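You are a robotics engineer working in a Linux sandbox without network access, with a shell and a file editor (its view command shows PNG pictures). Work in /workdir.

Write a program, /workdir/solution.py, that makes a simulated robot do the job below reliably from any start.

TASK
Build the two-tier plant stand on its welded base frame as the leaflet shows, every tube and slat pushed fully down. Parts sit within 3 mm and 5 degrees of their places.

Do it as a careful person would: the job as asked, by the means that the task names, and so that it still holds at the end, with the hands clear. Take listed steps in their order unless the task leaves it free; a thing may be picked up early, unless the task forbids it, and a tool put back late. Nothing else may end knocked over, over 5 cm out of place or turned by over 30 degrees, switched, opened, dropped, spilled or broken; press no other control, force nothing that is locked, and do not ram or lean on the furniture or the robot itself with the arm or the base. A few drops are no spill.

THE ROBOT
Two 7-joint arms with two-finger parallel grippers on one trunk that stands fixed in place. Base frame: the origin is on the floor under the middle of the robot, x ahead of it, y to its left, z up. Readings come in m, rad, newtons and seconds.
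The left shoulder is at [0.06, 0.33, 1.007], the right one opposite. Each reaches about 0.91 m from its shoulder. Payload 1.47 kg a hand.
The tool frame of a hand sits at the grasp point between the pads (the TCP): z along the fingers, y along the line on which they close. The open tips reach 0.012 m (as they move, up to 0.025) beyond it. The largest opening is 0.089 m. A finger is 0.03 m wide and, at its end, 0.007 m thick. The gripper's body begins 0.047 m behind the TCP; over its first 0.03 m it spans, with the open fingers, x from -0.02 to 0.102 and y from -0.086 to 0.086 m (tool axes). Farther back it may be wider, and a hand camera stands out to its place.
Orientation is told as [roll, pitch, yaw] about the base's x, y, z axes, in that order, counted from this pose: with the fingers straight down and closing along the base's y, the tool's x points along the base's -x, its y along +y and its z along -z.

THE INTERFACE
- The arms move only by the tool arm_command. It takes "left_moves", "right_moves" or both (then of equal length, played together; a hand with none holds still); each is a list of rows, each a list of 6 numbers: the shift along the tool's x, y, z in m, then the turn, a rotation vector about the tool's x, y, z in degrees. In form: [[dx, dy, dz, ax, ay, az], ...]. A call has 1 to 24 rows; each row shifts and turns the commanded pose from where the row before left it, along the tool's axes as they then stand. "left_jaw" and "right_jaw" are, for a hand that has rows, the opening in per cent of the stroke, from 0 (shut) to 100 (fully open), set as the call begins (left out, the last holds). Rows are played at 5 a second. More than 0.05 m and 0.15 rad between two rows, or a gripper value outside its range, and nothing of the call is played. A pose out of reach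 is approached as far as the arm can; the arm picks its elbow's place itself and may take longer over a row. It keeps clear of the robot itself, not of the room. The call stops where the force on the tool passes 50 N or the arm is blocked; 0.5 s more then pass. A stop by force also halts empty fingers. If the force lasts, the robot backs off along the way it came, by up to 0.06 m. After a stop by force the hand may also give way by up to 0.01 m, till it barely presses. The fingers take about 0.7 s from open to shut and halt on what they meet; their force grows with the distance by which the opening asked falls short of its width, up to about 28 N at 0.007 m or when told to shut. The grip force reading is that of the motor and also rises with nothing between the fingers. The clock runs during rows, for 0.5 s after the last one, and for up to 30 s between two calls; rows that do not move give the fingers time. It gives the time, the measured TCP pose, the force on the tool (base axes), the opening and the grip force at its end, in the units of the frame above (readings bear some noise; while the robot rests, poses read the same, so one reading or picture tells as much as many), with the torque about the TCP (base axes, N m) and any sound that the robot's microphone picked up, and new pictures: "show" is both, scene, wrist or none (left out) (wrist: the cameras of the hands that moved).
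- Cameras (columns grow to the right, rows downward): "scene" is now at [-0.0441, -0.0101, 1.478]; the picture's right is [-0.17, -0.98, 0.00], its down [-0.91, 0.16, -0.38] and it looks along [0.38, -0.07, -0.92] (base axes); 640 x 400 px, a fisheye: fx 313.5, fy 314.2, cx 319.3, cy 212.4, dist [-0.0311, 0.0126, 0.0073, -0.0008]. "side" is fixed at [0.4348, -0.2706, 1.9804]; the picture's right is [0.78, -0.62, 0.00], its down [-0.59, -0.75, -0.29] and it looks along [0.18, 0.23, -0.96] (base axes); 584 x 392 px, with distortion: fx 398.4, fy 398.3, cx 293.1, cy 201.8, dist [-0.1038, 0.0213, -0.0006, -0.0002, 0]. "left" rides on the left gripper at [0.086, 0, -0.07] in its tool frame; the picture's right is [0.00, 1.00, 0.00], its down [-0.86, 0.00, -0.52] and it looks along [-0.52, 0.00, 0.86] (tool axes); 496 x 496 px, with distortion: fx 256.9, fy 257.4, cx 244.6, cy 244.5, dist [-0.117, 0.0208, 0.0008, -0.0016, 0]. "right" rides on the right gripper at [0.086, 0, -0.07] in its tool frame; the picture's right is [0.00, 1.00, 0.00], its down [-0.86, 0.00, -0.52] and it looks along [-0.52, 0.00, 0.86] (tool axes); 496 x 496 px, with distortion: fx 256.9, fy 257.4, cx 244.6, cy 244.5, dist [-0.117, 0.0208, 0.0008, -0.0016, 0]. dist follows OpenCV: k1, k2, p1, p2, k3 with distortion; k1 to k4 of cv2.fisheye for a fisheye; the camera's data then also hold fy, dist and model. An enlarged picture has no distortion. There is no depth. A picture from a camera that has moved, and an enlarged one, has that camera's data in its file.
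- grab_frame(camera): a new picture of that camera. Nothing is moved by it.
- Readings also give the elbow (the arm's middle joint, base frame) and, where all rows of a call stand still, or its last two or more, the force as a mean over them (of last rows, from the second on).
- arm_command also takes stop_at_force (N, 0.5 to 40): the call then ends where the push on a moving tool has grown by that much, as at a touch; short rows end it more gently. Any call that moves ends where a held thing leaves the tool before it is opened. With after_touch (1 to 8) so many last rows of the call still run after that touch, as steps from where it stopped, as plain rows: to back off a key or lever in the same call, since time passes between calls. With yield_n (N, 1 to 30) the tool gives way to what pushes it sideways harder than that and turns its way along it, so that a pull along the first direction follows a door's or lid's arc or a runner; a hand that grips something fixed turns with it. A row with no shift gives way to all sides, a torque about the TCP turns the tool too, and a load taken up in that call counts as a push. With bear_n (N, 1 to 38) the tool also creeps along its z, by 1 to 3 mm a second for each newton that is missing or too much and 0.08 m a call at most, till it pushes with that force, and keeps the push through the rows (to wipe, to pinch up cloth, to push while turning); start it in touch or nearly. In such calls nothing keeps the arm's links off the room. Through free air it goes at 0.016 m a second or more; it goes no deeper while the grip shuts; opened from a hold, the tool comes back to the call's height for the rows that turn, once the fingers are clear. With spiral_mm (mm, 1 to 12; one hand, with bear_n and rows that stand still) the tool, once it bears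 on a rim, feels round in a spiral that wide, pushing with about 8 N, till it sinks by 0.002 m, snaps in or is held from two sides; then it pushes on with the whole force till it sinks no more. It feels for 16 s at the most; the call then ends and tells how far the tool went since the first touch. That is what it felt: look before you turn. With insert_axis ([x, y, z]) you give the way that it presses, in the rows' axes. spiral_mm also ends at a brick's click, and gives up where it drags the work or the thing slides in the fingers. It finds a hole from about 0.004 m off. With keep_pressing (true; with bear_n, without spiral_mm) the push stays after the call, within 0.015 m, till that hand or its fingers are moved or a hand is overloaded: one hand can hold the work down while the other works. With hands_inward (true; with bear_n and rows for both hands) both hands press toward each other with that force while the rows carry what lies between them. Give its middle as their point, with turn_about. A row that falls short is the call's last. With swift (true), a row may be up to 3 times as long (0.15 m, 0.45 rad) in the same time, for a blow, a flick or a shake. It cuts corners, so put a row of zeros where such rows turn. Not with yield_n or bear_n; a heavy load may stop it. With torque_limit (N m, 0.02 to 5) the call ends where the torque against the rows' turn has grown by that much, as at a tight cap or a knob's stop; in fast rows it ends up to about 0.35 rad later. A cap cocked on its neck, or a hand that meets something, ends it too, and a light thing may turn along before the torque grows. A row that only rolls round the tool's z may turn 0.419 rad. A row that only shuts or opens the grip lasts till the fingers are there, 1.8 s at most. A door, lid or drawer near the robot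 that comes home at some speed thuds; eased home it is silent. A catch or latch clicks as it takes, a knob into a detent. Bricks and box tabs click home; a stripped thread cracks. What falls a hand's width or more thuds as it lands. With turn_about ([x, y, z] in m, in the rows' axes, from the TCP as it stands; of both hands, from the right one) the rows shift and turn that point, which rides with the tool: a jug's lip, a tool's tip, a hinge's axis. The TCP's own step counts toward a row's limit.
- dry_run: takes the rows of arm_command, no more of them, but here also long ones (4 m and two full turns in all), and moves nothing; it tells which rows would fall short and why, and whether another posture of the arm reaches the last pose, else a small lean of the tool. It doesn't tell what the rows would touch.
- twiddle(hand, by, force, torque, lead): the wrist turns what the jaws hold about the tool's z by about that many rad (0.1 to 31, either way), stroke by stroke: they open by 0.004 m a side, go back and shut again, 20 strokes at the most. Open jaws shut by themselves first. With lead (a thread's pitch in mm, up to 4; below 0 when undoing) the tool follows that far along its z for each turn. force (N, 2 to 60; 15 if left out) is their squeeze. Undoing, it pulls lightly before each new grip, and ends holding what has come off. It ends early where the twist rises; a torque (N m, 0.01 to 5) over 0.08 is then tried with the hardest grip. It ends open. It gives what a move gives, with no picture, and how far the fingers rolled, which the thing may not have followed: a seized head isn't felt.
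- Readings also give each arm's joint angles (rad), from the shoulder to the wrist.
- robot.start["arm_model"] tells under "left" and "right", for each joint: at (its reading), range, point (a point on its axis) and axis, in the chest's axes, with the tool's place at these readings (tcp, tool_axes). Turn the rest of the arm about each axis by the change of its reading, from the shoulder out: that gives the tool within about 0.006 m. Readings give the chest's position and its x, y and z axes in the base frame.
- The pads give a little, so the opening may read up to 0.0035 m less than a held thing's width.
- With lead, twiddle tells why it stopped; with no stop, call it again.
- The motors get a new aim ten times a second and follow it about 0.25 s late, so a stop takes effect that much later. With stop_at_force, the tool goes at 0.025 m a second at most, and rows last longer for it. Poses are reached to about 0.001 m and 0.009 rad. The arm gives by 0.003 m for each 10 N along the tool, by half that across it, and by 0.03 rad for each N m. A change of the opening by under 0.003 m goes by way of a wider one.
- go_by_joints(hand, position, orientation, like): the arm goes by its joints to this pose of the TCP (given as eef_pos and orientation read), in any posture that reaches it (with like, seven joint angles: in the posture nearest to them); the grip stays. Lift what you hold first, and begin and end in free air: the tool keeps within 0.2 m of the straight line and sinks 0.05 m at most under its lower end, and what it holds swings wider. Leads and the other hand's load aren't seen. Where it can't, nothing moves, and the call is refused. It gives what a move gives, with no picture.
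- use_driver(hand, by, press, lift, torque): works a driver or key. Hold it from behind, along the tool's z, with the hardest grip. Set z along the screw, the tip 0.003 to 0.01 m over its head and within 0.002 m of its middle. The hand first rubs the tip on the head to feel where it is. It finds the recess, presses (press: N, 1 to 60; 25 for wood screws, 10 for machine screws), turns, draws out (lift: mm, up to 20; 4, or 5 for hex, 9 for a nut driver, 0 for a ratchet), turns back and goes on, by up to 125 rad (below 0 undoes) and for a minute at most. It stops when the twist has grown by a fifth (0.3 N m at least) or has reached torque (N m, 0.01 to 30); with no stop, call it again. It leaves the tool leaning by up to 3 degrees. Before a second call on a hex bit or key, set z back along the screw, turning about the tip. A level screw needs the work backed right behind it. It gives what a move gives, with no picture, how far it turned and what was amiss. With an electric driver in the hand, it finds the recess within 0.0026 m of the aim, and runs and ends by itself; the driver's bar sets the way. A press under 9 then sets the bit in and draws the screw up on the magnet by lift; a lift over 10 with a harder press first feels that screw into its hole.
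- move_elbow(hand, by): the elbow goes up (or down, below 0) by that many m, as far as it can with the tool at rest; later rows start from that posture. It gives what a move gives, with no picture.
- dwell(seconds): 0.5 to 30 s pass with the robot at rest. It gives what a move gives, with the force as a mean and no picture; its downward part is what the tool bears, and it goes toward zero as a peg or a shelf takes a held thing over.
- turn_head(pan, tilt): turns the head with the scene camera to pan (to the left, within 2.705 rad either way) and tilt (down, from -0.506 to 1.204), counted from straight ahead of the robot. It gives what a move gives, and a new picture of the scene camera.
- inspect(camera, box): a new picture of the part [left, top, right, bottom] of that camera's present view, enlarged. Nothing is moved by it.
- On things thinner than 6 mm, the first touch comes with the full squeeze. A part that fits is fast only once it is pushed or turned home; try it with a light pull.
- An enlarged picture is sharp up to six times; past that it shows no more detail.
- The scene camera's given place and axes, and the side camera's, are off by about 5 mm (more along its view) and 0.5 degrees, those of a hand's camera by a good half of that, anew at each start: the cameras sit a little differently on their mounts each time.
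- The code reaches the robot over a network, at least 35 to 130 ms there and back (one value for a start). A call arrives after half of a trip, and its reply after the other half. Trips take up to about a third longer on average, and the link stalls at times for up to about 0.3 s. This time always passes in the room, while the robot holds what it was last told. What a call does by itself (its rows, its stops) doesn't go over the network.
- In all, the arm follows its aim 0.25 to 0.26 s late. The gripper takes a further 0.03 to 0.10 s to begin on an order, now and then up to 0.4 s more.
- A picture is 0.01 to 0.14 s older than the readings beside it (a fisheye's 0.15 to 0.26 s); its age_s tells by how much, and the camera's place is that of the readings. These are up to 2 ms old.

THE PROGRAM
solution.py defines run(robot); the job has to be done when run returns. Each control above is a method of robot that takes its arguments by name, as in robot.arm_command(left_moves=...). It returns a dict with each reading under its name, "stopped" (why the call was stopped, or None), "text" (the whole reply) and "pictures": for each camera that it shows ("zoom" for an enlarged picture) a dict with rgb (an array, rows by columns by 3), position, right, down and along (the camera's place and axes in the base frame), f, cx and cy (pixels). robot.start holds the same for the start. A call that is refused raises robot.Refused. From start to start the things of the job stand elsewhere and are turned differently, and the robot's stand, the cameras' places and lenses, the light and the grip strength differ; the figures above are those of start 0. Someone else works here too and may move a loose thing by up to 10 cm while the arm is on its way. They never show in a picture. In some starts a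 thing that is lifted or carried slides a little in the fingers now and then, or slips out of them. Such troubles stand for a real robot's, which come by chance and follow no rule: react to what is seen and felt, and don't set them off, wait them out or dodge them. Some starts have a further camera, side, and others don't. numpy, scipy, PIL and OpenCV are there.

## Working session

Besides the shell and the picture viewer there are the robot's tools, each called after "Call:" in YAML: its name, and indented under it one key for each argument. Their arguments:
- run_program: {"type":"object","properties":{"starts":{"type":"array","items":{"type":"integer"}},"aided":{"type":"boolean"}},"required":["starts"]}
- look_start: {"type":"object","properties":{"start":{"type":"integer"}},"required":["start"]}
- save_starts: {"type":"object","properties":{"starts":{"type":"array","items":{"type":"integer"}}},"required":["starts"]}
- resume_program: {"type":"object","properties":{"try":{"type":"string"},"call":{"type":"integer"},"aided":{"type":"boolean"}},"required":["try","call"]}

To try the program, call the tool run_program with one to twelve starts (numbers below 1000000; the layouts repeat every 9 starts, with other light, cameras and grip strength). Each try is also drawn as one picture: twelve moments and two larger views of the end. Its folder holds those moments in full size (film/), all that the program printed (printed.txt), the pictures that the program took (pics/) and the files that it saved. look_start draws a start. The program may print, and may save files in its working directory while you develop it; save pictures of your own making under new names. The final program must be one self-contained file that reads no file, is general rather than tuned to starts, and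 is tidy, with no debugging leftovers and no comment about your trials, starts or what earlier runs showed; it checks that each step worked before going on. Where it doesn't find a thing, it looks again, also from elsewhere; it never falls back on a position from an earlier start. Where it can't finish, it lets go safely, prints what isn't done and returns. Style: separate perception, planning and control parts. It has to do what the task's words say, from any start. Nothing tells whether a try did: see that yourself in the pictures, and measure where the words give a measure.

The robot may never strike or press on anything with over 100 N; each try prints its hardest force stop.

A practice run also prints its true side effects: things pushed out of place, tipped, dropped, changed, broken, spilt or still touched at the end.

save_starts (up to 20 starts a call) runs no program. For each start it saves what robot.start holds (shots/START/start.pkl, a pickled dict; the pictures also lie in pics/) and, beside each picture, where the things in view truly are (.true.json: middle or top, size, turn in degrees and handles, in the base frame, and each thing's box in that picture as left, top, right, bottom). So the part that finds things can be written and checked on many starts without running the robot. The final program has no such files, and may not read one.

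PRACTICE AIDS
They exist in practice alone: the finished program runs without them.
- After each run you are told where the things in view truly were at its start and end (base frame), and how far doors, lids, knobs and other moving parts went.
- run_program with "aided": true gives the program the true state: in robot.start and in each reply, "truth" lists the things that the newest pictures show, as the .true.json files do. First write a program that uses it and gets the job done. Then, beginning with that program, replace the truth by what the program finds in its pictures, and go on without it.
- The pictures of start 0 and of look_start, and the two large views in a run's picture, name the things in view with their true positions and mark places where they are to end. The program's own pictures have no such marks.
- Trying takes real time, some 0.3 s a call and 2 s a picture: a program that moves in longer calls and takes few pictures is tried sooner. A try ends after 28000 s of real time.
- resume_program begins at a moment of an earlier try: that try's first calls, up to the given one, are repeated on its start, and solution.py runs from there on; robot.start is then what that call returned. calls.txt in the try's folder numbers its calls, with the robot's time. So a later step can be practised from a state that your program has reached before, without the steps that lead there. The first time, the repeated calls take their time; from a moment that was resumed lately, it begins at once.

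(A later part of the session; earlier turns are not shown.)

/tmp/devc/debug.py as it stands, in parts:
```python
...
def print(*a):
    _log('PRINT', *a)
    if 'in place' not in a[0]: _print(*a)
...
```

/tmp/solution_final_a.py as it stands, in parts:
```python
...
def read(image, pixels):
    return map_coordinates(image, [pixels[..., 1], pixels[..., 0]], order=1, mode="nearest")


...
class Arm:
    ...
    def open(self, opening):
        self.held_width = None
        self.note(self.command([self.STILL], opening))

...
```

View /workdir/runs/015_start106/film.png

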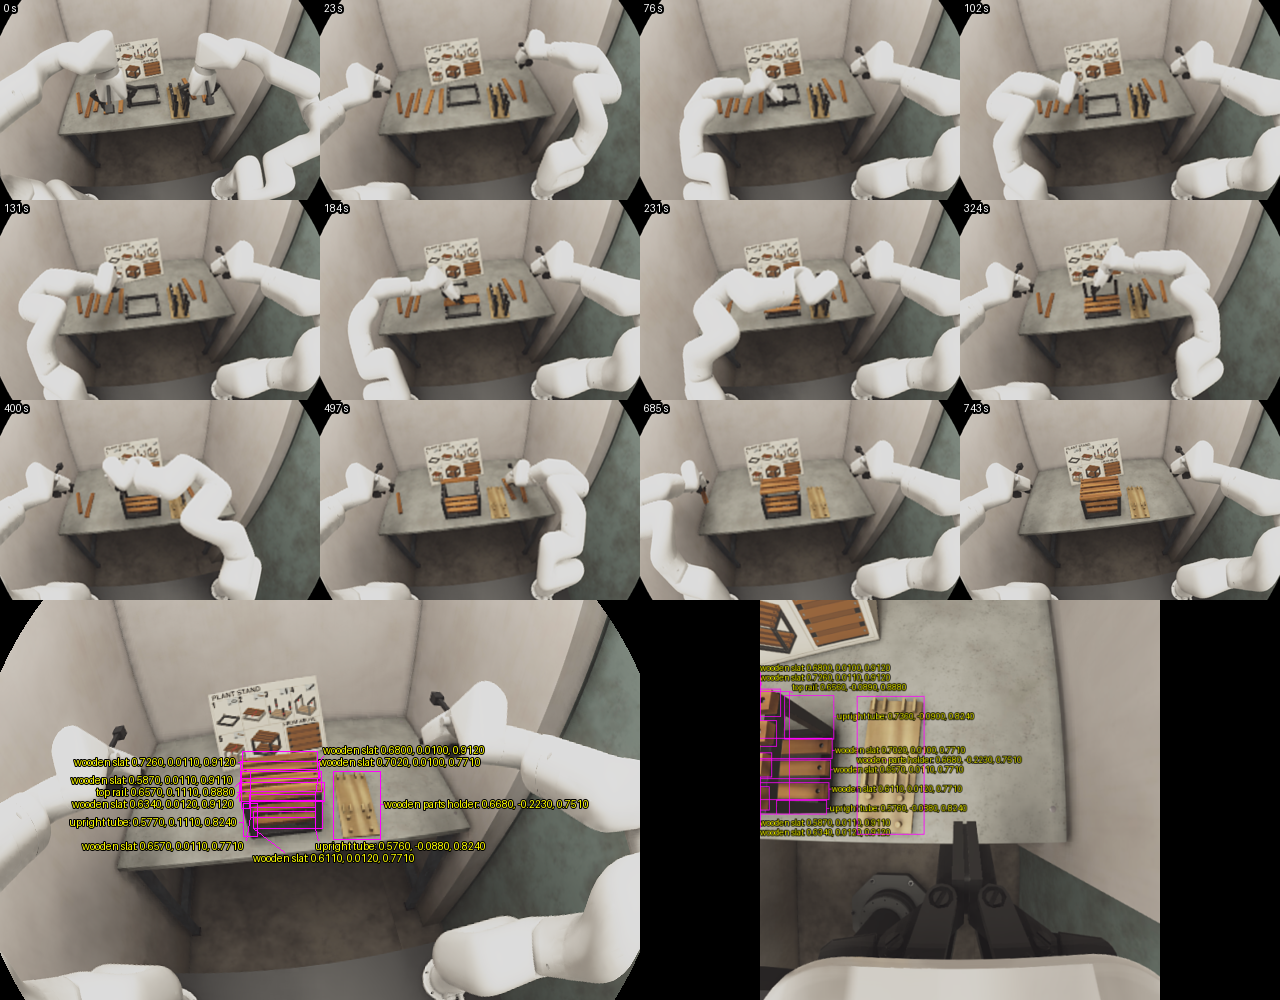

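Call:
run_program:
  starts: [2001,2002,2003,2004,2005,2006,2007,2008,2009,48213,307561,864102]
  aided: false

```text
start 2001: the program ran to its end; ended at 653 s after 348 calls; force stops 0; side effects: none; picture: runs/016_start2001/film.png
truly, at the start (base frame, m): upright tube middle [0.585, -0.163, 0.808], turned -100.0 degrees; upright tube middle [0.574, -0.226, 0.808], turned -100.0 degrees; upright tube middle [0.636, -0.172, 0.808], turned -100.0 degrees; upright tube middle [0.625, -0.235, 0.808], turned -100.0 degrees; top rail middle [0.75, -0.192, 0.776], turned -100.0 degrees; top rail middle [0.739, -0.255, 0.776], turned -100.0 degrees; wooden slat middle [0.684, 0.165, 0.747], turned 6.0 degrees; wooden slat middle [0.685, 0.254, 0.747], turned 1.0 degrees; wooden slat middle [0.733, 0.318, 0.747], turned 4.0 degrees; wooden slat middle [0.748, 0.376, 0.747], turned 0.0 degrees; wooden slat middle [0.705, 0.452, 0.747], turned 6.0 degrees; wooden slat middle [0.846, -0.345, 0.747], turned -2.0 degrees; wooden slat middle [0.709, -0.441, 0.747], turned 16.0 degrees; workshop door middle [-0.001, -0.727, 1.023], turned to 0.0 degrees (shut 0.0, open 95.0); welded base frame middle [0.755, 0.0, 0.764], turned -90.0 degrees
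truly, at the end (base frame, m): upright tube middle [0.736, 0.117, 0.824], turned -91.0 degrees; upright tube middle [0.735, -0.083, 0.824], turned 179.0 degrees; upright tube middle [0.576, 0.119, 0.824], turned -91.0 degrees; upright tube middle [0.575, -0.081, 0.824], turned -91.0 degrees; top rail middle [0.656, 0.118, 0.888], turned -91.0 degrees; top rail middle [0.655, -0.082, 0.888], turned -91.0 degrees; wooden slat middle [0.702, 0.018, 0.771], turned -91.0 degrees; wooden slat middle [0.656, 0.019, 0.771], turned -91.0 degrees; wooden slat middle [0.61, 0.019, 0.771], turned -91.0 degrees; wooden slat middle [0.724, 0.018, 0.911], turned -91.0 degrees; wooden slat middle [0.632, 0.018, 0.911], turned -91.0 degrees; wooden slat middle [0.587, 0.02, 0.911], turned 89.0 degrees; wooden slat middle [0.679, 0.019, 0.911], turned 89.0 degrees; wooden parts holder middle [0.7, -0.216, 0.751], turned -100.0 degrees
truly, parts that move: workshop door turns from 0 (shut) to 95 (open) degrees: 0 at the start, 0 to 0 on the way, 0 at the end
lower slat 1 is in place
lower slat 2 is in place
lower slat 3 is in place
upright 1 is in place
upright 2 is in place
upright 3 is in place
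upright 4 is in place
top rail 1 is in place
top rail 2 is in place
top slat 1 is in place
top slat 2 is in place
top slat 3 is in place
top slat 4 is in place
the plant stand is built

start 2002: the program ran to its end; ended at 614 s after 339 calls; force stops 0; side effects: none; picture: runs/016_start2002/film.png
truly, at the start (base frame, m): upright tube middle [0.605, -0.173, 0.808], turned -92.0 degrees; upright tube middle [0.603, -0.237, 0.808], turned -92.0 degrees; upright tube middle [0.657, -0.175, 0.808], turned -92.0 degrees; upright tube middle [0.655, -0.239, 0.808], turned -92.0 degrees; top rail middle [0.773, -0.179, 0.776], turned -92.0 degrees; top rail middle [0.771, -0.243, 0.776], turned -92.0 degrees; wooden slat middle [0.697, 0.151, 0.747], turned 3.0 degrees; wooden slat middle [0.771, 0.232, 0.747], turned -8.0 degrees; wooden slat middle [0.691, 0.308, 0.747], turned -4.0 degrees; wooden slat middle [0.747, 0.381, 0.747], turned 5.0 degrees; wooden slat middle [0.755, 0.468, 0.747], turned -15.0 degrees; wooden slat middle [0.684, -0.343, 0.747], turned 2.0 degrees; wooden slat middle [0.644, -0.432, 0.747], turned -3.0 degrees; wooden parts holder middle [0.726, -0.209, 0.751], turned -92.0 degrees; welded base frame middle [0.755, 0.0, 0.764], turned -90.0 degrees
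truly, at the end (base frame, m): upright tube middle [0.738, 0.113, 0.824], turned -1.0 degrees; upright tube middle [0.578, 0.113, 0.824], turned -90.0 degrees; upright tube middle [0.737, -0.088, 0.824], turned 180.0 degrees; upright tube middle [0.577, -0.087, 0.824], turned -90.0 degrees; top rail middle [0.659, 0.113, 0.888], turned -90.0 degrees; top rail middle [0.657, -0.087, 0.888], turned -90.0 degrees; wooden slat middle [0.704, 0.012, 0.771], turned 90.0 degrees; wooden slat middle [0.612, 0.013, 0.771], turned -90.0 degrees; wooden slat middle [0.658, 0.012, 0.771], turned -90.0 degrees; wooden slat middle [0.635, 0.012, 0.912], turned -90.0 degrees; wooden slat middle [0.589, 0.013, 0.911], turned -90.0 degrees; wooden slat middle [0.727, 0.012, 0.912], turned 90.0 degrees; wooden slat middle [0.681, 0.013, 0.912], turned 90.0 degrees; wooden parts holder middle [0.726, -0.209, 0.751], turned -92.0 degrees
lower slat 1 is in place
lower slat 2 is in place
lower slat 3 is in place
upright 1 is in place
upright 2 is in place
upright 3 is in place
upright 4 is in place
top rail 1 is in place
top rail 2 is in place
top slat 1 is in place
top slat 2 is in place
top slat 3 is in place
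top slat 4 is in place
the plant stand is built

start 2003: the program ran to its end; ended at 612 s after 343 calls; force stops 0; side effects: none; picture: runs/016_start2003/film.png
truly, at the start (base frame, m): upright tube middle [0.623, -0.21, 0.808], turned -88.0 degrees; upright tube middle [0.625, -0.274, 0.808], turned -88.0 degrees; upright tube middle [0.674, -0.208, 0.808], turned -88.0 degrees; upright tube middle [0.677, -0.272, 0.808], turned -88.0 degrees; top rail middle [0.79, -0.203, 0.776], turned -88.0 degrees; top rail middle [0.793, -0.267, 0.776], turned -88.0 degrees; wooden slat middle [0.658, 0.171, 0.747], turned 6.0 degrees; wooden slat middle [0.718, 0.25, 0.747], turned -7.0 degrees; wooden slat middle [0.694, 0.316, 0.747], turned 0.0 degrees; wooden slat middle [0.753, 0.382, 0.747], turned 1.0 degrees; wooden slat middle [0.742, 0.486, 0.747], turned -24.0 degrees; wooden slat middle [0.775, -0.344, 0.747], turned 4.0 degrees; wooden slat middle [0.66, -0.429, 0.747], turned -15.0 degrees; workshop door middle [-0.001, -0.727, 1.023], turned to 0.0 degrees (shut 0.0, open 95.0)
truly, at the end (base frame, m): upright tube middle [0.739, 0.104, 0.824], turned -90.0 degrees; upright tube middle [0.579, 0.104, 0.824], turned 0.0 degrees; upright tube middle [0.74, -0.096, 0.824], turned -90.0 degrees; upright tube middle [0.579, -0.096, 0.824], turned -90.0 degrees; top rail middle [0.659, 0.104, 0.888], turned -90.0 degrees; top rail middle [0.66, -0.096, 0.888], turned -90.0 degrees; wooden slat middle [0.706, 0.004, 0.771], turned -90.0 degrees; wooden slat middle [0.659, 0.003, 0.771], turned -90.0 degrees; wooden slat middle [0.613, 0.004, 0.771], turned -90.0 degrees; wooden slat middle [0.728, 0.004, 0.911], turned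 -90.0 degrees; wooden slat middle [0.59, 0.003, 0.912], turned -90.0 degrees; wooden slat middle [0.683, 0.004, 0.911], turned 90.0 degrees; wooden slat middle [0.636, 0.004, 0.911], turned 90.0 degrees; wooden parts holder middle [0.746, -0.237, 0.751], turned -87.0 degrees
truly, parts that move: workshop door turns from 0 (shut) to 95 (open) degrees: 0 at the start, 0 to 0 on the way, 0 at the end
lower slat 1 is in place
lower slat 2 is in place
lower slat 3 is in place
upright 1 is in place
upright 2 is in place
upright 3 is in place
upright 4 is in place
top rail 1 is in place
top rail 2 is in place
top slat 1 is in place
top slat 2 is in place
top slat 3 is in place
top slat 4 is in place
the plant stand is built

start 2004: the program ran to its end; ended at 678 s after 374 calls; force stops 0; side effects: none; picture: runs/016_start2004/film.png
truly, at the start (base frame, m): upright tube middle [0.55, -0.207, 0.808], turned -87.0 degrees; upright tube middle [0.554, -0.271, 0.808], turned -87.0 degrees; upright tube middle [0.602, -0.204, 0.808], turned -87.0 degrees; upright tube middle [0.606, -0.268, 0.808], turned -87.0 degrees; top rail middle [0.718, -0.197, 0.776], turned -87.0 degrees; top rail middle [0.722, -0.261, 0.776], turned -87.0 degrees; wooden slat middle [0.654, 0.186, 0.747], turned 10.0 degrees; wooden slat middle [0.73, 0.256, 0.747], turned 2.0 degrees; wooden slat middle [0.737, 0.312, 0.747], turned 1.0 degrees; wooden slat middle [0.777, 0.373, 0.747], turned 6.0 degrees; wooden slat middle [0.826, 0.482, 0.747], turned 19.0 degrees; wooden slat middle [0.764, -0.345, 0.747], turned 3.0 degrees; wooden slat middle [0.758, -0.434, 0.747], turned -8.0 degrees; welded base frame middle [0.755, 0.0, 0.764], turned -90.0 degrees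; wooden parts holder middle [0.674, -0.231, 0.751], turned -87.0 degrees
truly, at the end (base frame, m): upright tube middle [0.738, 0.105, 0.824], turned 0.0 degrees; upright tube middle [0.578, 0.106, 0.824], turned 0.0 degrees; upright tube middle [0.738, -0.095, 0.824], turned -90.0 degrees; upright tube middle [0.578, -0.094, 0.824], turned 0.0 degrees; top rail middle [0.658, 0.106, 0.888], turned -90.0 degrees; top rail middle [0.658, -0.094, 0.888], turned -90.0 degrees; wooden slat middle [0.704, 0.006, 0.771], turned -90.0 degrees; wooden slat middle [0.659, 0.006, 0.771], turned -90.0 degrees; wooden slat middle [0.612, 0.006, 0.771], turned -90.0 degrees; wooden slat middle [0.682, 0.006, 0.911], turned -90.0 degrees; wooden slat middle [0.589, 0.007, 0.911], turned -90.0 degrees; wooden slat middle [0.727, 0.006, 0.911], turned 90.0 degrees; wooden slat middle [0.635, 0.006, 0.911], turned 90.0 degrees; wooden parts holder middle [0.674, -0.231, 0.751], turned -87.0 degrees
lower slat 1 is in place
setback: the fingers met something beside the slat
lower slat 2 is in place
lower slat 3 is in place
upright 1 is in place
upright 2 is in place
upright 3 is in place
upright 4 is in place
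top rail 1 is in place
top rail 2 is in place
top slat 1 is in place
top slat 2 is in place
top slat 3 is in place
top slat 4 is in place
the plant stand is built

start 2005: the program ran to its end; ended at 639 s after 362 calls; force stops 0; side effects: none; picture: runs/016_start2005/film.png
truly, at the start (base frame, m): upright tube middle [0.549, -0.182, 0.808], turned -94.0 degrees; upright tube middle [0.545, -0.246, 0.808], turned -94.0 degrees; upright tube middle [0.601, -0.186, 0.808], turned -94.0 degrees; upright tube middle [0.597, -0.25, 0.808], turned -94.0 degrees; top rail middle [0.717, -0.193, 0.776], turned -94.0 degrees; top rail middle [0.712, -0.257, 0.776], turned -94.0 degrees; wooden slat middle [0.736, 0.152, 0.747], turned 0.0 degrees; wooden slat middle [0.739, 0.236, 0.747], turned -8.0 degrees; wooden slat middle [0.772, 0.327, 0.747], turned -2.0 degrees; wooden slat middle [0.731, 0.384, 0.747], turned -3.0 degrees; wooden slat middle [0.767, 0.48, 0.747], turned 19.0 degrees; wooden slat middle [0.782, -0.333, 0.747], turned 5.0 degrees; wooden slat middle [0.743, -0.431, 0.747], turned -11.0 degrees; workshop door middle [-0.001, -0.727, 1.023], turned to 0.0 degrees (shut 0.0, open 95.0)
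truly, at the end (base frame, m): upright tube middle [0.74, 0.113, 0.824], turned -91.0 degrees; upright tube middle [0.579, 0.115, 0.824], turned -91.0 degrees; upright tube middle [0.737, -0.087, 0.824], turned 179.0 degrees; upright tube middle [0.577, -0.085, 0.824], turned -91.0 degrees; top rail middle [0.659, 0.114, 0.888], turned -91.0 degrees; top rail middle [0.657, -0.086, 0.888], turned -91.0 degrees; wooden slat middle [0.704, 0.013, 0.771], turned -91.0 degrees; wooden slat middle [0.658, 0.014, 0.771], turned -91.0 degrees; wooden slat middle [0.613, 0.015, 0.771], turned -91.0 degrees; wooden slat middle [0.727, 0.014, 0.912], turned -91.0 degrees; wooden slat middle [0.589, 0.015, 0.912], turned -91.0 degrees; wooden slat middle [0.681, 0.014, 0.912], turned 89.0 degrees; wooden slat middle [0.636, 0.015, 0.912], turned 89.0 degrees; wooden parts holder middle [0.668, -0.224, 0.751], turned -93.0 degrees
truly, parts that move: workshop door turns from 0 (shut) to 95 (open) degrees: 0 at the start, 0 to 0 on the way, 0 at the end
lower slat 1 is in place
lower slat 2 is in place
lower slat 3 is in place
upright 1 is in place
upright 2 is in place
upright 3 is in place
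upright 4 is in place
top rail 1 is in place
top rail 2 is in place
top slat 1 is in place
top slat 2 is in place
top slat 3 is in place
top slat 4 is in place
the plant stand is built

start 2006: the program ran to its end; ended at 635 s after 365 calls; force stops 0; side effects: none; picture: runs/016_start2006/film.png
truly, at the start (base frame, m): upright tube middle [0.574, -0.156, 0.808], turned -94.0 degrees; upright tube middle [0.569, -0.22, 0.808], turned -94.0 degrees; upright tube middle [0.625, -0.16, 0.808], turned -94.0 degrees; upright tube middle [0.621, -0.224, 0.808], turned -94.0 degrees; top rail middle [0.741, -0.168, 0.776], turned -94.0 degrees; top rail middle [0.737, -0.232, 0.776], turned -94.0 degrees; wooden slat middle [0.653, 0.174, 0.747], turned -7.0 degrees; wooden slat middle [0.777, 0.255, 0.747], turned 4.0 degrees; wooden slat middle [0.752, 0.315, 0.747], turned -2.0 degrees; wooden slat middle [0.779, 0.382, 0.747], turned 4.0 degrees; wooden slat middle [0.765, 0.476, 0.747], turned -2.0 degrees; wooden slat middle [0.834, -0.336, 0.747], turned 3.0 degrees; wooden slat middle [0.774, -0.446, 0.747], turned 31.0 degrees; wooden parts holder middle [0.693, -0.197, 0.751], turned -94.0 degrees; welded base frame middle [0.755, 0.0, 0.764], turned -90.0 degrees
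truly, at the end (base frame, m): upright tube middle [0.738, 0.123, 0.824], turned -91.0 degrees; upright tube middle [0.578, 0.124, 0.824], turned -91.0 degrees; upright tube middle [0.737, -0.077, 0.824], turned 180.0 degrees; upright tube middle [0.577, -0.076, 0.824], turned -90.0 degrees; top rail middle [0.658, 0.123, 0.888], turned -90.0 degrees; top rail middle [0.657, -0.077, 0.888], turned -90.0 degrees; wooden slat middle [0.703, 0.023, 0.771], turned -90.0 degrees; wooden slat middle [0.658, 0.024, 0.771], turned -90.0 degrees; wooden slat middle [0.612, 0.024, 0.771], turned -90.0 degrees; wooden slat middle [0.726, 0.022, 0.911], turned -90.0 degrees; wooden slat middle [0.635, 0.024, 0.911], turned -90.0 degrees; wooden slat middle [0.681, 0.024, 0.911], turned 90.0 degrees; wooden slat middle [0.588, 0.024, 0.911], turned 90.0 degrees; wooden parts holder middle [0.693, -0.197, 0.751], turned -94.0 degrees
lower slat 1 is in place
lower slat 2 is in place
lower slat 3 is in place
upright 1 is in place
upright 2 is in place
upright 3 is in place
upright 4 is in place
top rail 1 is in place
top rail 2 is in place
top slat 1 is in place
top slat 2 is in place
top slat 3 is in place
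top slat 4 is in place
the plant stand is built

start 2007: the program ran to its end; ended at 672 s after 363 calls; force stops 0; side effects: none; picture: runs/016_start2007/film.png
truly, at the start (base frame, m): upright tube middle [0.569, -0.203, 0.808], turned -89.0 degrees; upright tube middle [0.57, -0.267, 0.808], turned -89.0 degrees; upright tube middle [0.621, -0.202, 0.808], turned -89.0 degrees; upright tube middle [0.622, -0.266, 0.808], turned -89.0 degrees; top rail middle [0.737, -0.201, 0.776], turned -89.0 degrees; top rail middle [0.738, -0.265, 0.776], turned -89.0 degrees; wooden slat middle [0.677, 0.187, 0.747], turned 2.0 degrees; wooden slat middle [0.75, 0.253, 0.747], turned -7.0 degrees; wooden slat middle [0.74, 0.324, 0.747], turned 2.0 degrees; wooden slat middle [0.732, 0.39, 0.747], turned 0.0 degrees; wooden slat middle [0.855, 0.456, 0.747], turned -7.0 degrees; wooden slat middle [0.729, -0.338, 0.747], turned -2.0 degrees; wooden slat middle [0.738, -0.426, 0.747], turned -8.0 degrees; wooden parts holder middle [0.691, -0.234, 0.751], turned -89.0 degrees; welded base frame middle [0.755, 0.0, 0.764], turned -90.0 degrees
truly, at the end (base frame, m): upright tube middle [0.738, 0.101, 0.824], turned 0.0 degrees; upright tube middle [0.578, 0.101, 0.824], turned 0.0 degrees; upright tube middle [0.737, -0.099, 0.824], turned -90.0 degrees; upright tube middle [0.577, -0.099, 0.824], turned 0.0 degrees; top rail middle [0.658, 0.102, 0.888], turned -90.0 degrees; top rail middle [0.657, -0.099, 0.888], turned -90.0 degrees; wooden slat middle [0.703, 0.002, 0.771], turned -90.0 degrees; wooden slat middle [0.658, 0.002, 0.771], turned -90.0 degrees; wooden slat middle [0.612, 0.002, 0.771], turned -90.0 degrees; wooden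 slat middle [0.681, 0.001, 0.911], turned -90.0 degrees; wooden slat middle [0.588, 0.002, 0.911], turned -90.0 degrees; wooden slat middle [0.727, 0.001, 0.911], turned 90.0 degrees; wooden slat middle [0.634, 0.002, 0.911], turned 90.0 degrees; wooden parts holder middle [0.691, -0.234, 0.751], turned -89.0 degrees
lower slat 1 is in place
setback: the part slipped out of the left hand
lower slat 2 is in place
lower slat 3 is in place
upright 1 is in place
upright 2 is in place
upright 3 is in place
upright 4 is in place
top rail 1 is in place
top rail 2 is in place
top slat 1 is in place
top slat 2 is in place
top slat 3 is in place
top slat 4 is in place
the plant stand is built

start 2008: the program ran to its end; ended at 682 s after 374 calls; force stops 0; side effects: none; picture: runs/016_start2008/film.png
truly, at the start (base frame, m): upright tube middle [0.571, -0.18, 0.808], turned -91.0 degrees; upright tube middle [0.57, -0.244, 0.808], turned -91.0 degrees; upright tube middle [0.623, -0.181, 0.808], turned -91.0 degrees; upright tube middle [0.622, -0.245, 0.808], turned -91.0 degrees; top rail middle [0.739, -0.184, 0.776], turned -91.0 degrees; top rail middle [0.738, -0.248, 0.776], turned -91.0 degrees; wooden slat middle [0.756, 0.192, 0.747], turned -1.0 degrees; wooden slat middle [0.764, 0.243, 0.747], turned 2.0 degrees; wooden slat middle [0.745, 0.32, 0.747], turned 6.0 degrees; wooden slat middle [0.764, 0.386, 0.747], turned 1.0 degrees; wooden slat middle [0.761, 0.467, 0.747], turned 5.0 degrees; wooden slat middle [0.739, -0.325, 0.747], turned -4.0 degrees; wooden slat middle [0.716, -0.436, 0.747], turned 16.0 degrees; welded base frame middle [0.755, 0.0, 0.764], turned -90.0 degrees; wooden parts holder middle [0.692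, -0.215, 0.751], turned -91.0 degrees
truly, at the end (base frame, m): upright tube middle [0.738, 0.117, 0.824], turned 0.0 degrees; upright tube middle [0.578, 0.118, 0.824], turned -90.0 degrees; upright tube middle [0.736, -0.083, 0.824], turned 180.0 degrees; upright tube middle [0.576, -0.082, 0.824], turned -90.0 degrees; top rail middle [0.658, 0.118, 0.888], turned -90.0 degrees; top rail middle [0.656, -0.082, 0.888], turned -90.0 degrees; wooden slat middle [0.703, 0.018, 0.771], turned -90.0 degrees; wooden slat middle [0.657, 0.017, 0.771], turned -90.0 degrees; wooden slat middle [0.612, 0.019, 0.771], turned -90.0 degrees; wooden slat middle [0.725, 0.018, 0.911], turned -90.0 degrees; wooden slat middle [0.588, 0.019, 0.911], turned -90.0 degrees; wooden slat middle [0.68, 0.017, 0.911], turned 90.0 degrees; wooden slat middle [0.634, 0.019, 0.911], turned 90.0 degrees; wooden parts holder middle [0.692, -0.215, 0.751], turned -91.0 degrees
lower slat 1 is in place
lower slat 2 is in place
lower slat 3 is in place
upright 1 is in place
upright 2 is in place
upright 3 is in place
upright 4 is in place
top rail 1 is in place
top rail 2 is in place
top slat 1 is in place
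top slat 2 is in place
setback: the part slipped out of the right hand
top slat 3 is in place
top slat 4 is in place
the plant stand is built

start 2009: the program ran to its end; ended at 629 s after 348 calls; force stops 0; side effects: none; picture: runs/016_start2009/film.png
truly, at the start (base frame, m): upright tube middle [0.565, -0.207, 0.808], turned -91.0 degrees; upright tube middle [0.564, -0.271, 0.808], turned -91.0 degrees; upright tube middle [0.617, -0.208, 0.808], turned -91.0 degrees; upright tube middle [0.616, -0.272, 0.808], turned -91.0 degrees; top rail middle [0.733, -0.211, 0.776], turned -91.0 degrees; top rail middle [0.732, -0.275, 0.776], turned -91.0 degrees; wooden slat middle [0.758, 0.172, 0.747], turned -12.0 degrees; wooden slat middle [0.753, 0.245, 0.747], turned -1.0 degrees; wooden slat middle [0.717, 0.315, 0.747], turned -6.0 degrees; wooden slat middle [0.75, 0.379, 0.747], turned -3.0 degrees; wooden slat middle [0.707, 0.446, 0.747], turned -8.0 degrees; wooden slat middle [0.795, -0.345, 0.747], turned -1.0 degrees; wooden slat middle [0.644, -0.426, 0.747], turned 9.0 degrees; workshop door middle [0.0, -0.727, 1.023], turned to 0.0 degrees (shut 0.0, open 95.0); welded base frame middle [0.755, 0.0, 0.764], turned -90.0 degrees
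truly, at the end (base frame, m): upright tube middle [0.739, 0.099, 0.824], turned 0.0 degrees; upright tube middle [0.579, 0.099, 0.824], turned -90.0 degrees; upright tube middle [0.738, -0.101, 0.824], turned 180.0 degrees; upright tube middle [0.578, -0.101, 0.824], turned -90.0 degrees; top rail middle [0.658, 0.099, 0.888], turned -90.0 degrees; top rail middle [0.658, -0.101, 0.888], turned -90.0 degrees; wooden slat middle [0.705, -0.001, 0.771], turned -90.0 degrees; wooden slat middle [0.658, -0.001, 0.771], turned -90.0 degrees; wooden slat middle [0.612, 0.0, 0.771], turned -90.0 degrees; wooden slat middle [0.682, -0.001, 0.911], turned -90.0 degrees; wooden slat middle [0.589, 0.0, 0.911], turned -90.0 degrees; wooden slat middle [0.636, 0.0, 0.911], turned 90.0 degrees; wooden slat middle [0.727, -0.001, 0.911], turned 90.0 degrees; wooden parts holder middle [0.686, -0.242, 0.751], turned -91.0 degrees
truly, parts that move: workshop door turns from 0 (shut) to 95 (open) degrees: 0 at the start, 0 to 0 on the way, 0 at the end
lower slat 1 is in place
lower slat 2 is in place
lower slat 3 is in place
upright 1 is in place
upright 2 is in place
upright 3 is in place
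upright 4 is in place
top rail 1 is in place
top rail 2 is in place
top slat 1 is in place
top slat 2 is in place
top slat 3 is in place
top slat 4 is in place
the plant stand is built

start 48213: the program ran to its end; ended at 616 s after 358 calls; force stops 0; side effects: none; picture: runs/016_start48213/film.png
truly, at the start (base frame, m): upright tube middle [0.569, -0.203, 0.808], turned -89.0 degrees; upright tube middle [0.57, -0.267, 0.808], turned -89.0 degrees; upright tube middle [0.621, -0.202, 0.808], turned -89.0 degrees; upright tube middle [0.622, -0.266, 0.808], turned -89.0 degrees; top rail middle [0.737, -0.201, 0.776], turned -89.0 degrees; top rail middle [0.738, -0.265, 0.776], turned -89.0 degrees; wooden slat middle [0.677, 0.187, 0.747], turned 2.0 degrees; wooden slat middle [0.75, 0.253, 0.747], turned -7.0 degrees; wooden slat middle [0.74, 0.324, 0.747], turned 2.0 degrees; wooden slat middle [0.732, 0.39, 0.747], turned 0.0 degrees; wooden slat middle [0.855, 0.456, 0.747], turned -7.0 degrees; wooden slat middle [0.729, -0.338, 0.747], turned -2.0 degrees; wooden slat middle [0.738, -0.426, 0.747], turned -8.0 degrees; welded base frame middle [0.755, 0.0, 0.764], turned -90.0 degrees
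truly, at the end (base frame, m): upright tube middle [0.736, 0.098, 0.824], turned 0.0 degrees; upright tube middle [0.576, 0.099, 0.824], turned 0.0 degrees; upright tube middle [0.736, -0.102, 0.824], turned -90.0 degrees; upright tube middle [0.576, -0.101, 0.824], turned -90.0 degrees; top rail middle [0.656, 0.098, 0.888], turned -90.0 degrees; top rail middle [0.656, -0.102, 0.888], turned -90.0 degrees; wooden slat middle [0.702, -0.002, 0.771], turned -90.0 degrees; wooden slat middle [0.656, -0.002, 0.771], turned -90.0 degrees; wooden slat middle [0.61, -0.001, 0.771], turned -90.0 degrees; wooden slat middle [0.679, -0.001, 0.911], turned -90.0 degrees; wooden slat middle [0.587, 0.0, 0.911], turned -90.0 degrees; wooden slat middle [0.725, -0.002, 0.911], turned 90.0 degrees; wooden slat middle [0.633, -0.001, 0.911], turned 90.0 degrees; wooden parts holder middle [0.691, -0.234, 0.751], turned -89.0 degrees
lower slat 1 is in place
lower slat 2 is in place
lower slat 3 is in place
upright 1 is in place
upright 2 is in place
upright 3 is in place
upright 4 is in place
top rail 1 is in place
top rail 2 is in place
top slat 1 is in place
top slat 2 is in place
top slat 3 is in place
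top slat 4 is in place
the plant stand is built

start 307561: the program ran to its end; ended at 680 s after 366 calls; force stops 0; side effects: none; picture: runs/016_start307561/film.png
truly, at the start (base frame, m): upright tube middle [0.605, -0.173, 0.808], turned -92.0 degrees; upright tube middle [0.603, -0.237, 0.808], turned -92.0 degrees; upright tube middle [0.657, -0.175, 0.808], turned -92.0 degrees; upright tube middle [0.655, -0.239, 0.808], turned -92.0 degrees; top rail middle [0.773, -0.179, 0.776], turned -92.0 degrees; top rail middle [0.771, -0.243, 0.776], turned -92.0 degrees; wooden slat middle [0.697, 0.151, 0.747], turned 3.0 degrees; wooden slat middle [0.771, 0.232, 0.747], turned -8.0 degrees; wooden slat middle [0.691, 0.308, 0.747], turned -4.0 degrees; wooden slat middle [0.747, 0.381, 0.747], turned 5.0 degrees; wooden slat middle [0.755, 0.468, 0.747], turned -15.0 degrees; wooden slat middle [0.684, -0.343, 0.747], turned 2.0 degrees; wooden slat middle [0.644, -0.432, 0.747], turned -3.0 degrees; workshop door middle [-0.001, -0.727, 1.023], turned to 0.0 degrees (shut 0.0, open 95.0); welded base frame middle [0.755, 0.0, 0.764], turned -90.0 degrees
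truly, at the end (base frame, m): upright tube middle [0.739, 0.11, 0.824], turned -91.0 degrees; upright tube middle [0.579, 0.112, 0.824], turned -91.0 degrees; upright tube middle [0.737, -0.09, 0.824], turned 179.0 degrees; upright tube middle [0.577, -0.088, 0.824], turned -91.0 degrees; top rail middle [0.659, 0.111, 0.888], turned -91.0 degrees; top rail middle [0.656, -0.089, 0.888], turned -91.0 degrees; wooden slat middle [0.704, 0.01, 0.771], turned -91.0 degrees; wooden slat middle [0.612, 0.011, 0.771], turned -91.0 degrees; wooden slat middle [0.658, 0.011, 0.771], turned -91.0 degrees; wooden slat middle [0.635, 0.011, 0.912], turned -91.0 degrees; wooden slat middle [0.589, 0.012, 0.912], turned 90.0 degrees; wooden slat middle [0.727, 0.01, 0.912], turned 89.0 degrees; wooden slat middle [0.681, 0.011, 0.912], turned 89.0 degrees; wooden parts holder middle [0.726, -0.209, 0.751], turned -92.0 degrees
truly, parts that move: workshop door turns from 0 (shut) to 95 (open) degrees: 0 at the start, 0 to 0 on the way, 0 at the end
lower slat 1 is in place
lower slat 2 is in place
lower slat 3 is in place
upright 1 is in place
upright 2 is in place
upright 3 is in place
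upright 4 is in place
top rail 1 is in place
top rail 2 is in place
top slat 1 is in place
top slat 2 is in place
top slat 3 is in place
setback: the fingers met something beside the slat
top slat 4 is in place
the plant stand is built

start 864102: the program ran to its end; ended at 712 s after 386 calls; force stops 0; side effects: none; picture: runs/016_start864102/film.png
truly, at the start (base frame, m): upright tube middle [0.585, -0.163, 0.808], turned -100.0 degrees; upright tube middle [0.574, -0.226, 0.808], turned -100.0 degrees; upright tube middle [0.636, -0.172, 0.808], turned -100.0 degrees; upright tube middle [0.625, -0.235, 0.808], turned -100.0 degrees; top rail middle [0.75, -0.192, 0.776], turned -100.0 degrees; top rail middle [0.739, -0.255, 0.776], turned -100.0 degrees; wooden slat middle [0.684, 0.165, 0.747], turned 6.0 degrees; wooden slat middle [0.685, 0.254, 0.747], turned 1.0 degrees; wooden slat middle [0.733, 0.318, 0.747], turned 4.0 degrees; wooden slat middle [0.748, 0.376, 0.747], turned 0.0 degrees; wooden slat middle [0.705, 0.452, 0.747], turned 6.0 degrees; wooden slat middle [0.846, -0.345, 0.747], turned -2.0 degrees; wooden slat middle [0.709, -0.441, 0.747], turned 16.0 degrees; wooden parts holder middle [0.7, -0.216, 0.751], turned -100.0 degrees
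truly, at the end (base frame, m): upright tube middle [0.735, 0.118, 0.824], turned -91.0 degrees; upright tube middle [0.734, -0.082, 0.824], turned 180.0 degrees; upright tube middle [0.575, 0.119, 0.824], turned -90.0 degrees; upright tube middle [0.574, -0.081, 0.824], turned -90.0 degrees; top rail middle [0.656, 0.118, 0.888], turned -90.0 degrees; top rail middle [0.654, -0.082, 0.888], turned -90.0 degrees; wooden slat middle [0.701, 0.018, 0.771], turned -90.0 degrees; wooden slat middle [0.655, 0.019, 0.771], turned -90.0 degrees; wooden slat middle [0.609, 0.019, 0.771], turned -90.0 degrees; wooden slat middle [0.724, 0.018, 0.911], turned -90.0 degrees; wooden slat middle [0.632, 0.019, 0.911], turned -90.0 degrees; wooden slat middle [0.586, 0.018, 0.911], turned 90.0 degrees; wooden slat middle [0.677, 0.018, 0.911], turned 90.0 degrees; wooden parts holder middle [0.7, -0.216, 0.751], turned -100.0 degrees
setback: the part slipped out of the left hand
setback: the part slipped out of the left hand
lower slat 1 is in place
lower slat 2 is in place
lower slat 3 is in place
upright 1 is in place
upright 2 is in place
upright 3 is in place
upright 4 is in place
top rail 1 is in place
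top rail 2 is in place
top slat 1 is in place
top slat 2 is in place
top slat 3 is in place
top slat 4 is in place
the plant stand is built
```

```bash
cd /workdir && python3 - <<'E'
import re
s=open('/tmp/measure.py').read()
new='''D={
2001:"736 117 824 -91;735 -83 824 179;576 119 824 -91;575 -81 824 -91;656 118 888 -91;655 -82 888 -91;702 18 771 -91;656 19 771 -91;610 19 771 -91;724 18 911 -91;632 18 911 -91;587 20 911 89;679 19 911 89",
2002:"738 113 824 -1;578 113 824 -90;737 -88 824 180;577 -87 824 -90;659 113 888 -90;657 -87 888 -90;704 12 771 90;612 13 771 -90;658 12 771 -90;635 12 912 -90;589 13 911 -90;727 12 912 90;681 13 912 90",
2003:"739 104 824 -90;579 104 824 0;740 -96 824 -90;579 -96 824 -90;659 104 888 -90;660 -96 888 -90;706 4 771 -90;659 3 771 -90;613 4 771 -90;728 4 911 -90;590 3 912 -90;683 4 911 90;636 4 911 90",
2004:"738 105 824 0;578 106 824 0;738 -95 824 -90;578 -94 824 0;658 106 888 -90;658 -94 888 -90;704 6 771 -90;659 6 771 -90;612 6 771 -90;682 6 911 -90;589 7 911 -90;727 6 911 90;635 6 911 90",
2005:"740 113 824 -91;579 115 824 -91;737 -87 824 179;577 -85 824 -91;659 114 888 -91;657 -86 888 -91;704 13 771 -91;658 14 771 -91;613 15 771 -91;727 14 912 -91;589 15 912 -91;681 14 912 89;636 15 912 89",
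2006:"738 123 824 -91;578 124 824 -91;737 -77 824 180;577 -76 824 -90;658 123 888 -90;657 -77 888 -90;703 23 771 -90;658 24 771 -90;612 24 771 -90;726 22 911 -90;635 24 911 -90;681 24 911 90;588 24 911 90",
2007:"738 101 824 0;578 101 824 0;737 -99 824 -90;577 -99 824 0;658 102 888 -90;657 -99 888 -90;703 2 771 -90;658 2 771 -90;612 2 771 -90;681 1 911 -90;588 2 911 -90;727 1 911 90;634 2 911 90",
2008:"738 117 824 0;578 118 824 -90;736 -83 824 180;576 -82 824 -90;658 118 888 -90;656 -82 888 -90;703 18 771 -90;657 17 771 -90;612 19 771 -90;725 18 911 -90;588 19 911 -90;680 17 911 90;634 19 911 90",
2009:"739 99 824 0;579 99 824 -90;738 -101 824 180;578 -101 824 -90;658 99 888 -90;658 -101 888 -90;705 -1 771 -90;658 -1 771 -90;612 0 771 -90;682 -1 911 -90;589 0 911 -90;636 0 911 90;727 -1 911 90",
48213:"736 98 824 0;576 99 824 0;736 -102 824 -90;576 -101 824 -90;656 98 888 -90;656 -102 888 -90;702 -2 771 -90;656 -2 771 -90;610 -1 771 -90;679 -1 911 -90;587 0 911 -90;725 -2 911 90;633 -1 911 90",
307561:"739 110 824 -91;579 112 824 -91;737 -90 824 179;577 -88 824 -91;659 111 888 -91;656 -89 888 -91;704 10 771 -91;612 11 771 -91;658 11 771 -91;635 11 912 -91;589 12 912 90;727 10 912 89;681 11 912 89",
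864102:"735 118 824 -91;734 -82 824 180;575 119 824 -90;574 -81 824 -90;656 118 888 -90;654 -82 888 -90;701 18 771 -90;655 19 771 -90;609 19 771 -90;724 18 911 -90;632 19 911 -90;586 18 911 90;677 18 911 90"}
G='''
exec(re.sub(r'D=\{.*?\}\nG=',lambda m:new,s,flags=re.S))
E
cat runs/01[56]_start*/printed.txt | grep -v "is in place" | sort | uniq -c; echo "tries with slips:"; grep -l slipped runs/01[56]_start*/printed.txt | wc -l
ls runs/016_start2004/pics | grep png | head -60 | tr '\n' ' '; sed -n 60,110p runs/016_start2004/calls.txt | cut -c1-220
```

```text
2001 places filled 13 worst mm 1.6 worst deg 0.5 frame moved cm 10.1
2002 places filled 13 worst mm 1.1 worst deg 0.8 frame moved cm 9.8
2003 places filled 13 worst mm 1.1 worst deg 0.1 frame moved cm 9.6
2004 places filled 13 worst mm 1.4 worst deg 0.1 frame moved cm 9.7
2005 places filled 13 worst mm 1.1 worst deg 0.3 frame moved cm 9.8
2006 places filled 13 worst mm 1.3 worst deg 0.7 frame moved cm 10.0
2007 places filled 13 worst mm 1.3 worst deg 0.2 frame moved cm 9.8
2008 places filled 13 worst mm 1.6 worst deg 0.5 frame moved cm 10.0
2009 places filled 13 worst mm 1.2 worst deg 0.2 frame moved cm 9.7
48213 places filled 13 worst mm 1.4 worst deg 0.1 frame moved cm 9.9
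307561 places filled 13 worst mm 0.9 worst deg 0.6 frame moved cm 9.8
864102 places filled 13 worst mm 1.1 worst deg 0.7 frame moved cm 10.2
      3 setback: the fingers met something beside the slat
     10 setback: the part slipped out of the left hand
      5 setback: the part slipped out of the right hand
      1 setback: the slat couldn't be gripped where it lay, and was drawn aside
      2 setback: the slat isn't where it was
     24 the plant stand is built
tries with slips:
8
000_left.png 000_right.png 000_scene.png 000_side.png 006_left.png 009_left.png 011_left.png 016_right.png 019_right.png 021_right.png 024_right.png 026_right.png 029_right.png 033_left.png 036_left.png 038_left.png 042_left.png 047_left.png 052_left.png 059_left.png 065_left.png 073_left.png 080_left.png 086_left.png 095_left.png 097_left.png 100_left.png 102_left.png 106_right.png 108_right.png 110_right.png 113_right.png 119_left.png 125_left.png 131_left.png 139_left.png 145_left.png 151_left.png 156_left.png 163_left.png 169_left.png 174_left.png 181_left.png 189_left.png 196_right.png 200_right.png 207_right.png 214_right.png 220_right.png 224_right.png 231_right.png 238_right.png 244_right.png 249_right.png 255_right.png 262_right.png 267_right.png 272_right.png 277_right.png 284_right.png 60 134.5 s arm_command
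61 135.9 s arm_command
62 137.1 s arm_command
63 138.1 s arm_command
64 139.3 s arm_command
65 141.6 s go_by_joints
66 142.6 s arm_command
67 143.5 s arm_command
68 144.5 s arm_command
69 146.2 s arm_command
70 147.0 s arm_command
71 148.9 s arm_command
72 151.6 s arm_command
73 152.5 s arm_command
74 154.3 s go_by_joints
75 155.4 s arm_command
76 156.4 s arm_command
77 158.1 s go_by_joints
78 159.1 s arm_command
79 161.4 s arm_command
80 162.4 s arm_command
81 164.8 s go_by_joints
82 165.8 s arm_command
83 168.4 s go_by_joints
84 170.0 s arm_command
85 170.9 s arm_command
86 172.6 s go_by_joints
87 173.6 s arm_command
88 176.0 s arm_command
89 176.9 s arm_command
90 179.4 s go_by_joints
91 180.4 s arm_command
92 196.1 s go_by_joints
93 197.9 s go_by_joints
94 198.7 s arm_command
95 199.9 s arm_command
96 200.9 s arm_command
97 202.7 s arm_command
98 203.5 s arm_command
99 205.5 s arm_command
100 206.5 s arm_command
101 207.4 s arm_command
102 209.7 s arm_command
103 214.4 s arm_command
104 218.0 s arm_command
105 219.2 s arm_command
106 220.1 s arm_command
107 221.5 s arm_command
108 222.2 s arm_command
109 223.0 s arm_command
110 225.6 s arm_command
```

```bash
cd /workdir && python3 - <<'E'
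from PIL import Image, ImageDraw
names=['065_left','073_left','095_left','097_left']
W=Image.new('RGB',(496*4,496))
for i,n in enumerate(names):
    im=Image.open(f'runs/016_start2004/pics/{n}.png').convert('RGB'); ImageDraw.Draw(im).text((5,5),n,fill=(255,255,0)); W.paste(im,(496*i,0))
W.save('/tmp/met2004.png')
import json
for n in names: print(n,json.load(open(f'runs/016_start2004/pics/{n}.json'))['position'])
E
```

```text
065_left [0.6896, 0.1943, 0.8762]
073_left [0.7046, -0.0278, 0.925]
095_left [0.6213, 0.2909, 1.1374]
097_left [0.779, 0.3206, 1.1008]
```

View /tmp/met2004.png

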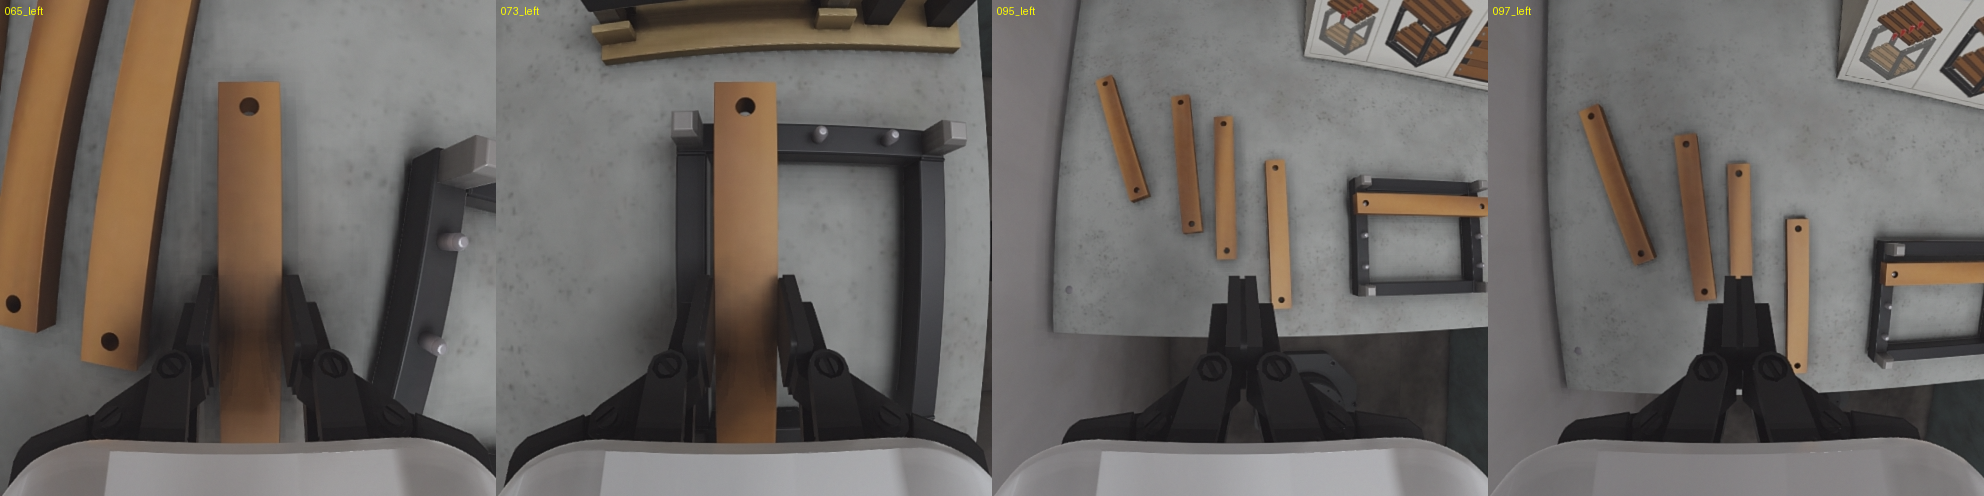

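```bash
cd /workdir && python3 - <<'E'
from PIL import Image, ImageDraw
import json, numpy as np, cv2
names=['009_left','086_left','095_left']
W=Image.new('RGB',(496*3,496))
for i,n in enumerate(names):
    im=Image.open(f'runs/016_start2004/pics/{n}.png').convert('RGB'); ImageDraw.Draw(im).text((5,5),n,fill=(255,255,0)); W.paste(im,(496*i,0))
W.save('/tmp/met2004b.png')
c=json.load(open('runs/016_start2004/pics/095_left.json'))
K=np.array([[c['f'],0,c['cx']],[0,c['fy'],c['cy']],[0,0,1]]);R=np.c_[c['right'],c['down'],c['along']]
def at(px):
    f=cv2.undistortPoints(np.array([[px]],float),K,np.array(c['dist'],float)).ravel(); r=R@np.r_[f,1]; p=np.array(c['position']); return p+r*(0.755-p[2])/r[2]
for a,b in (((283,167),(289,299)),((231,123),(235,250))):
    print('slat middle after the setback',((at(a)+at(b))/2).round(3))
E
```

```text
slat middle after the setback [0.665 0.229 0.755]
slat middle after the setback [0.738 0.309 0.755]
```

View /tmp/met2004b.png

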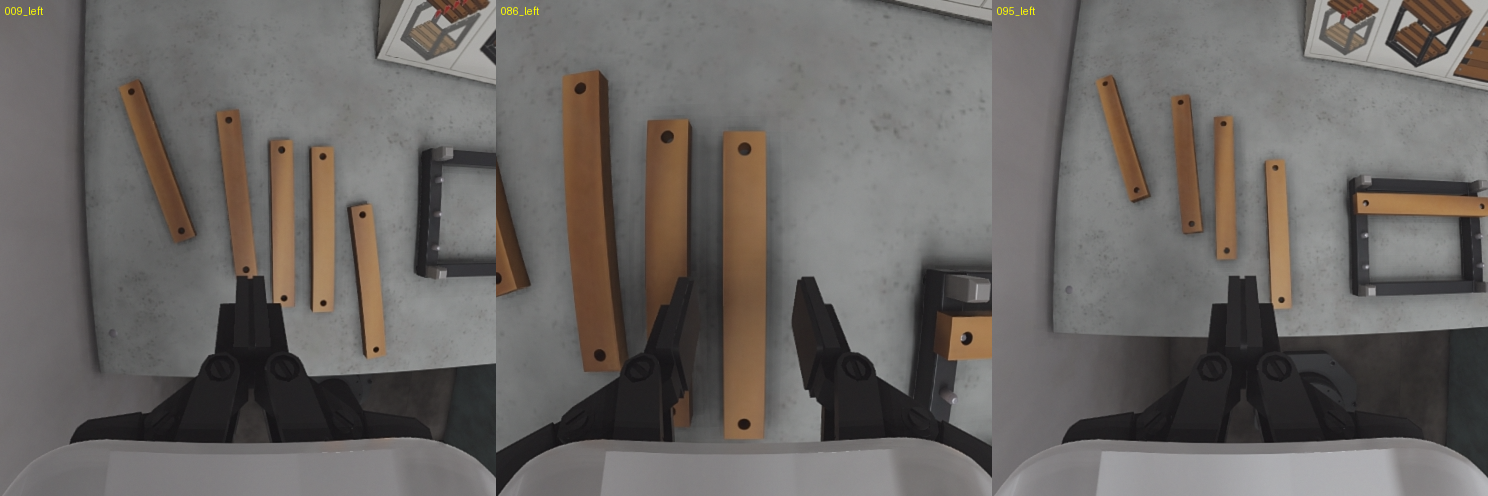

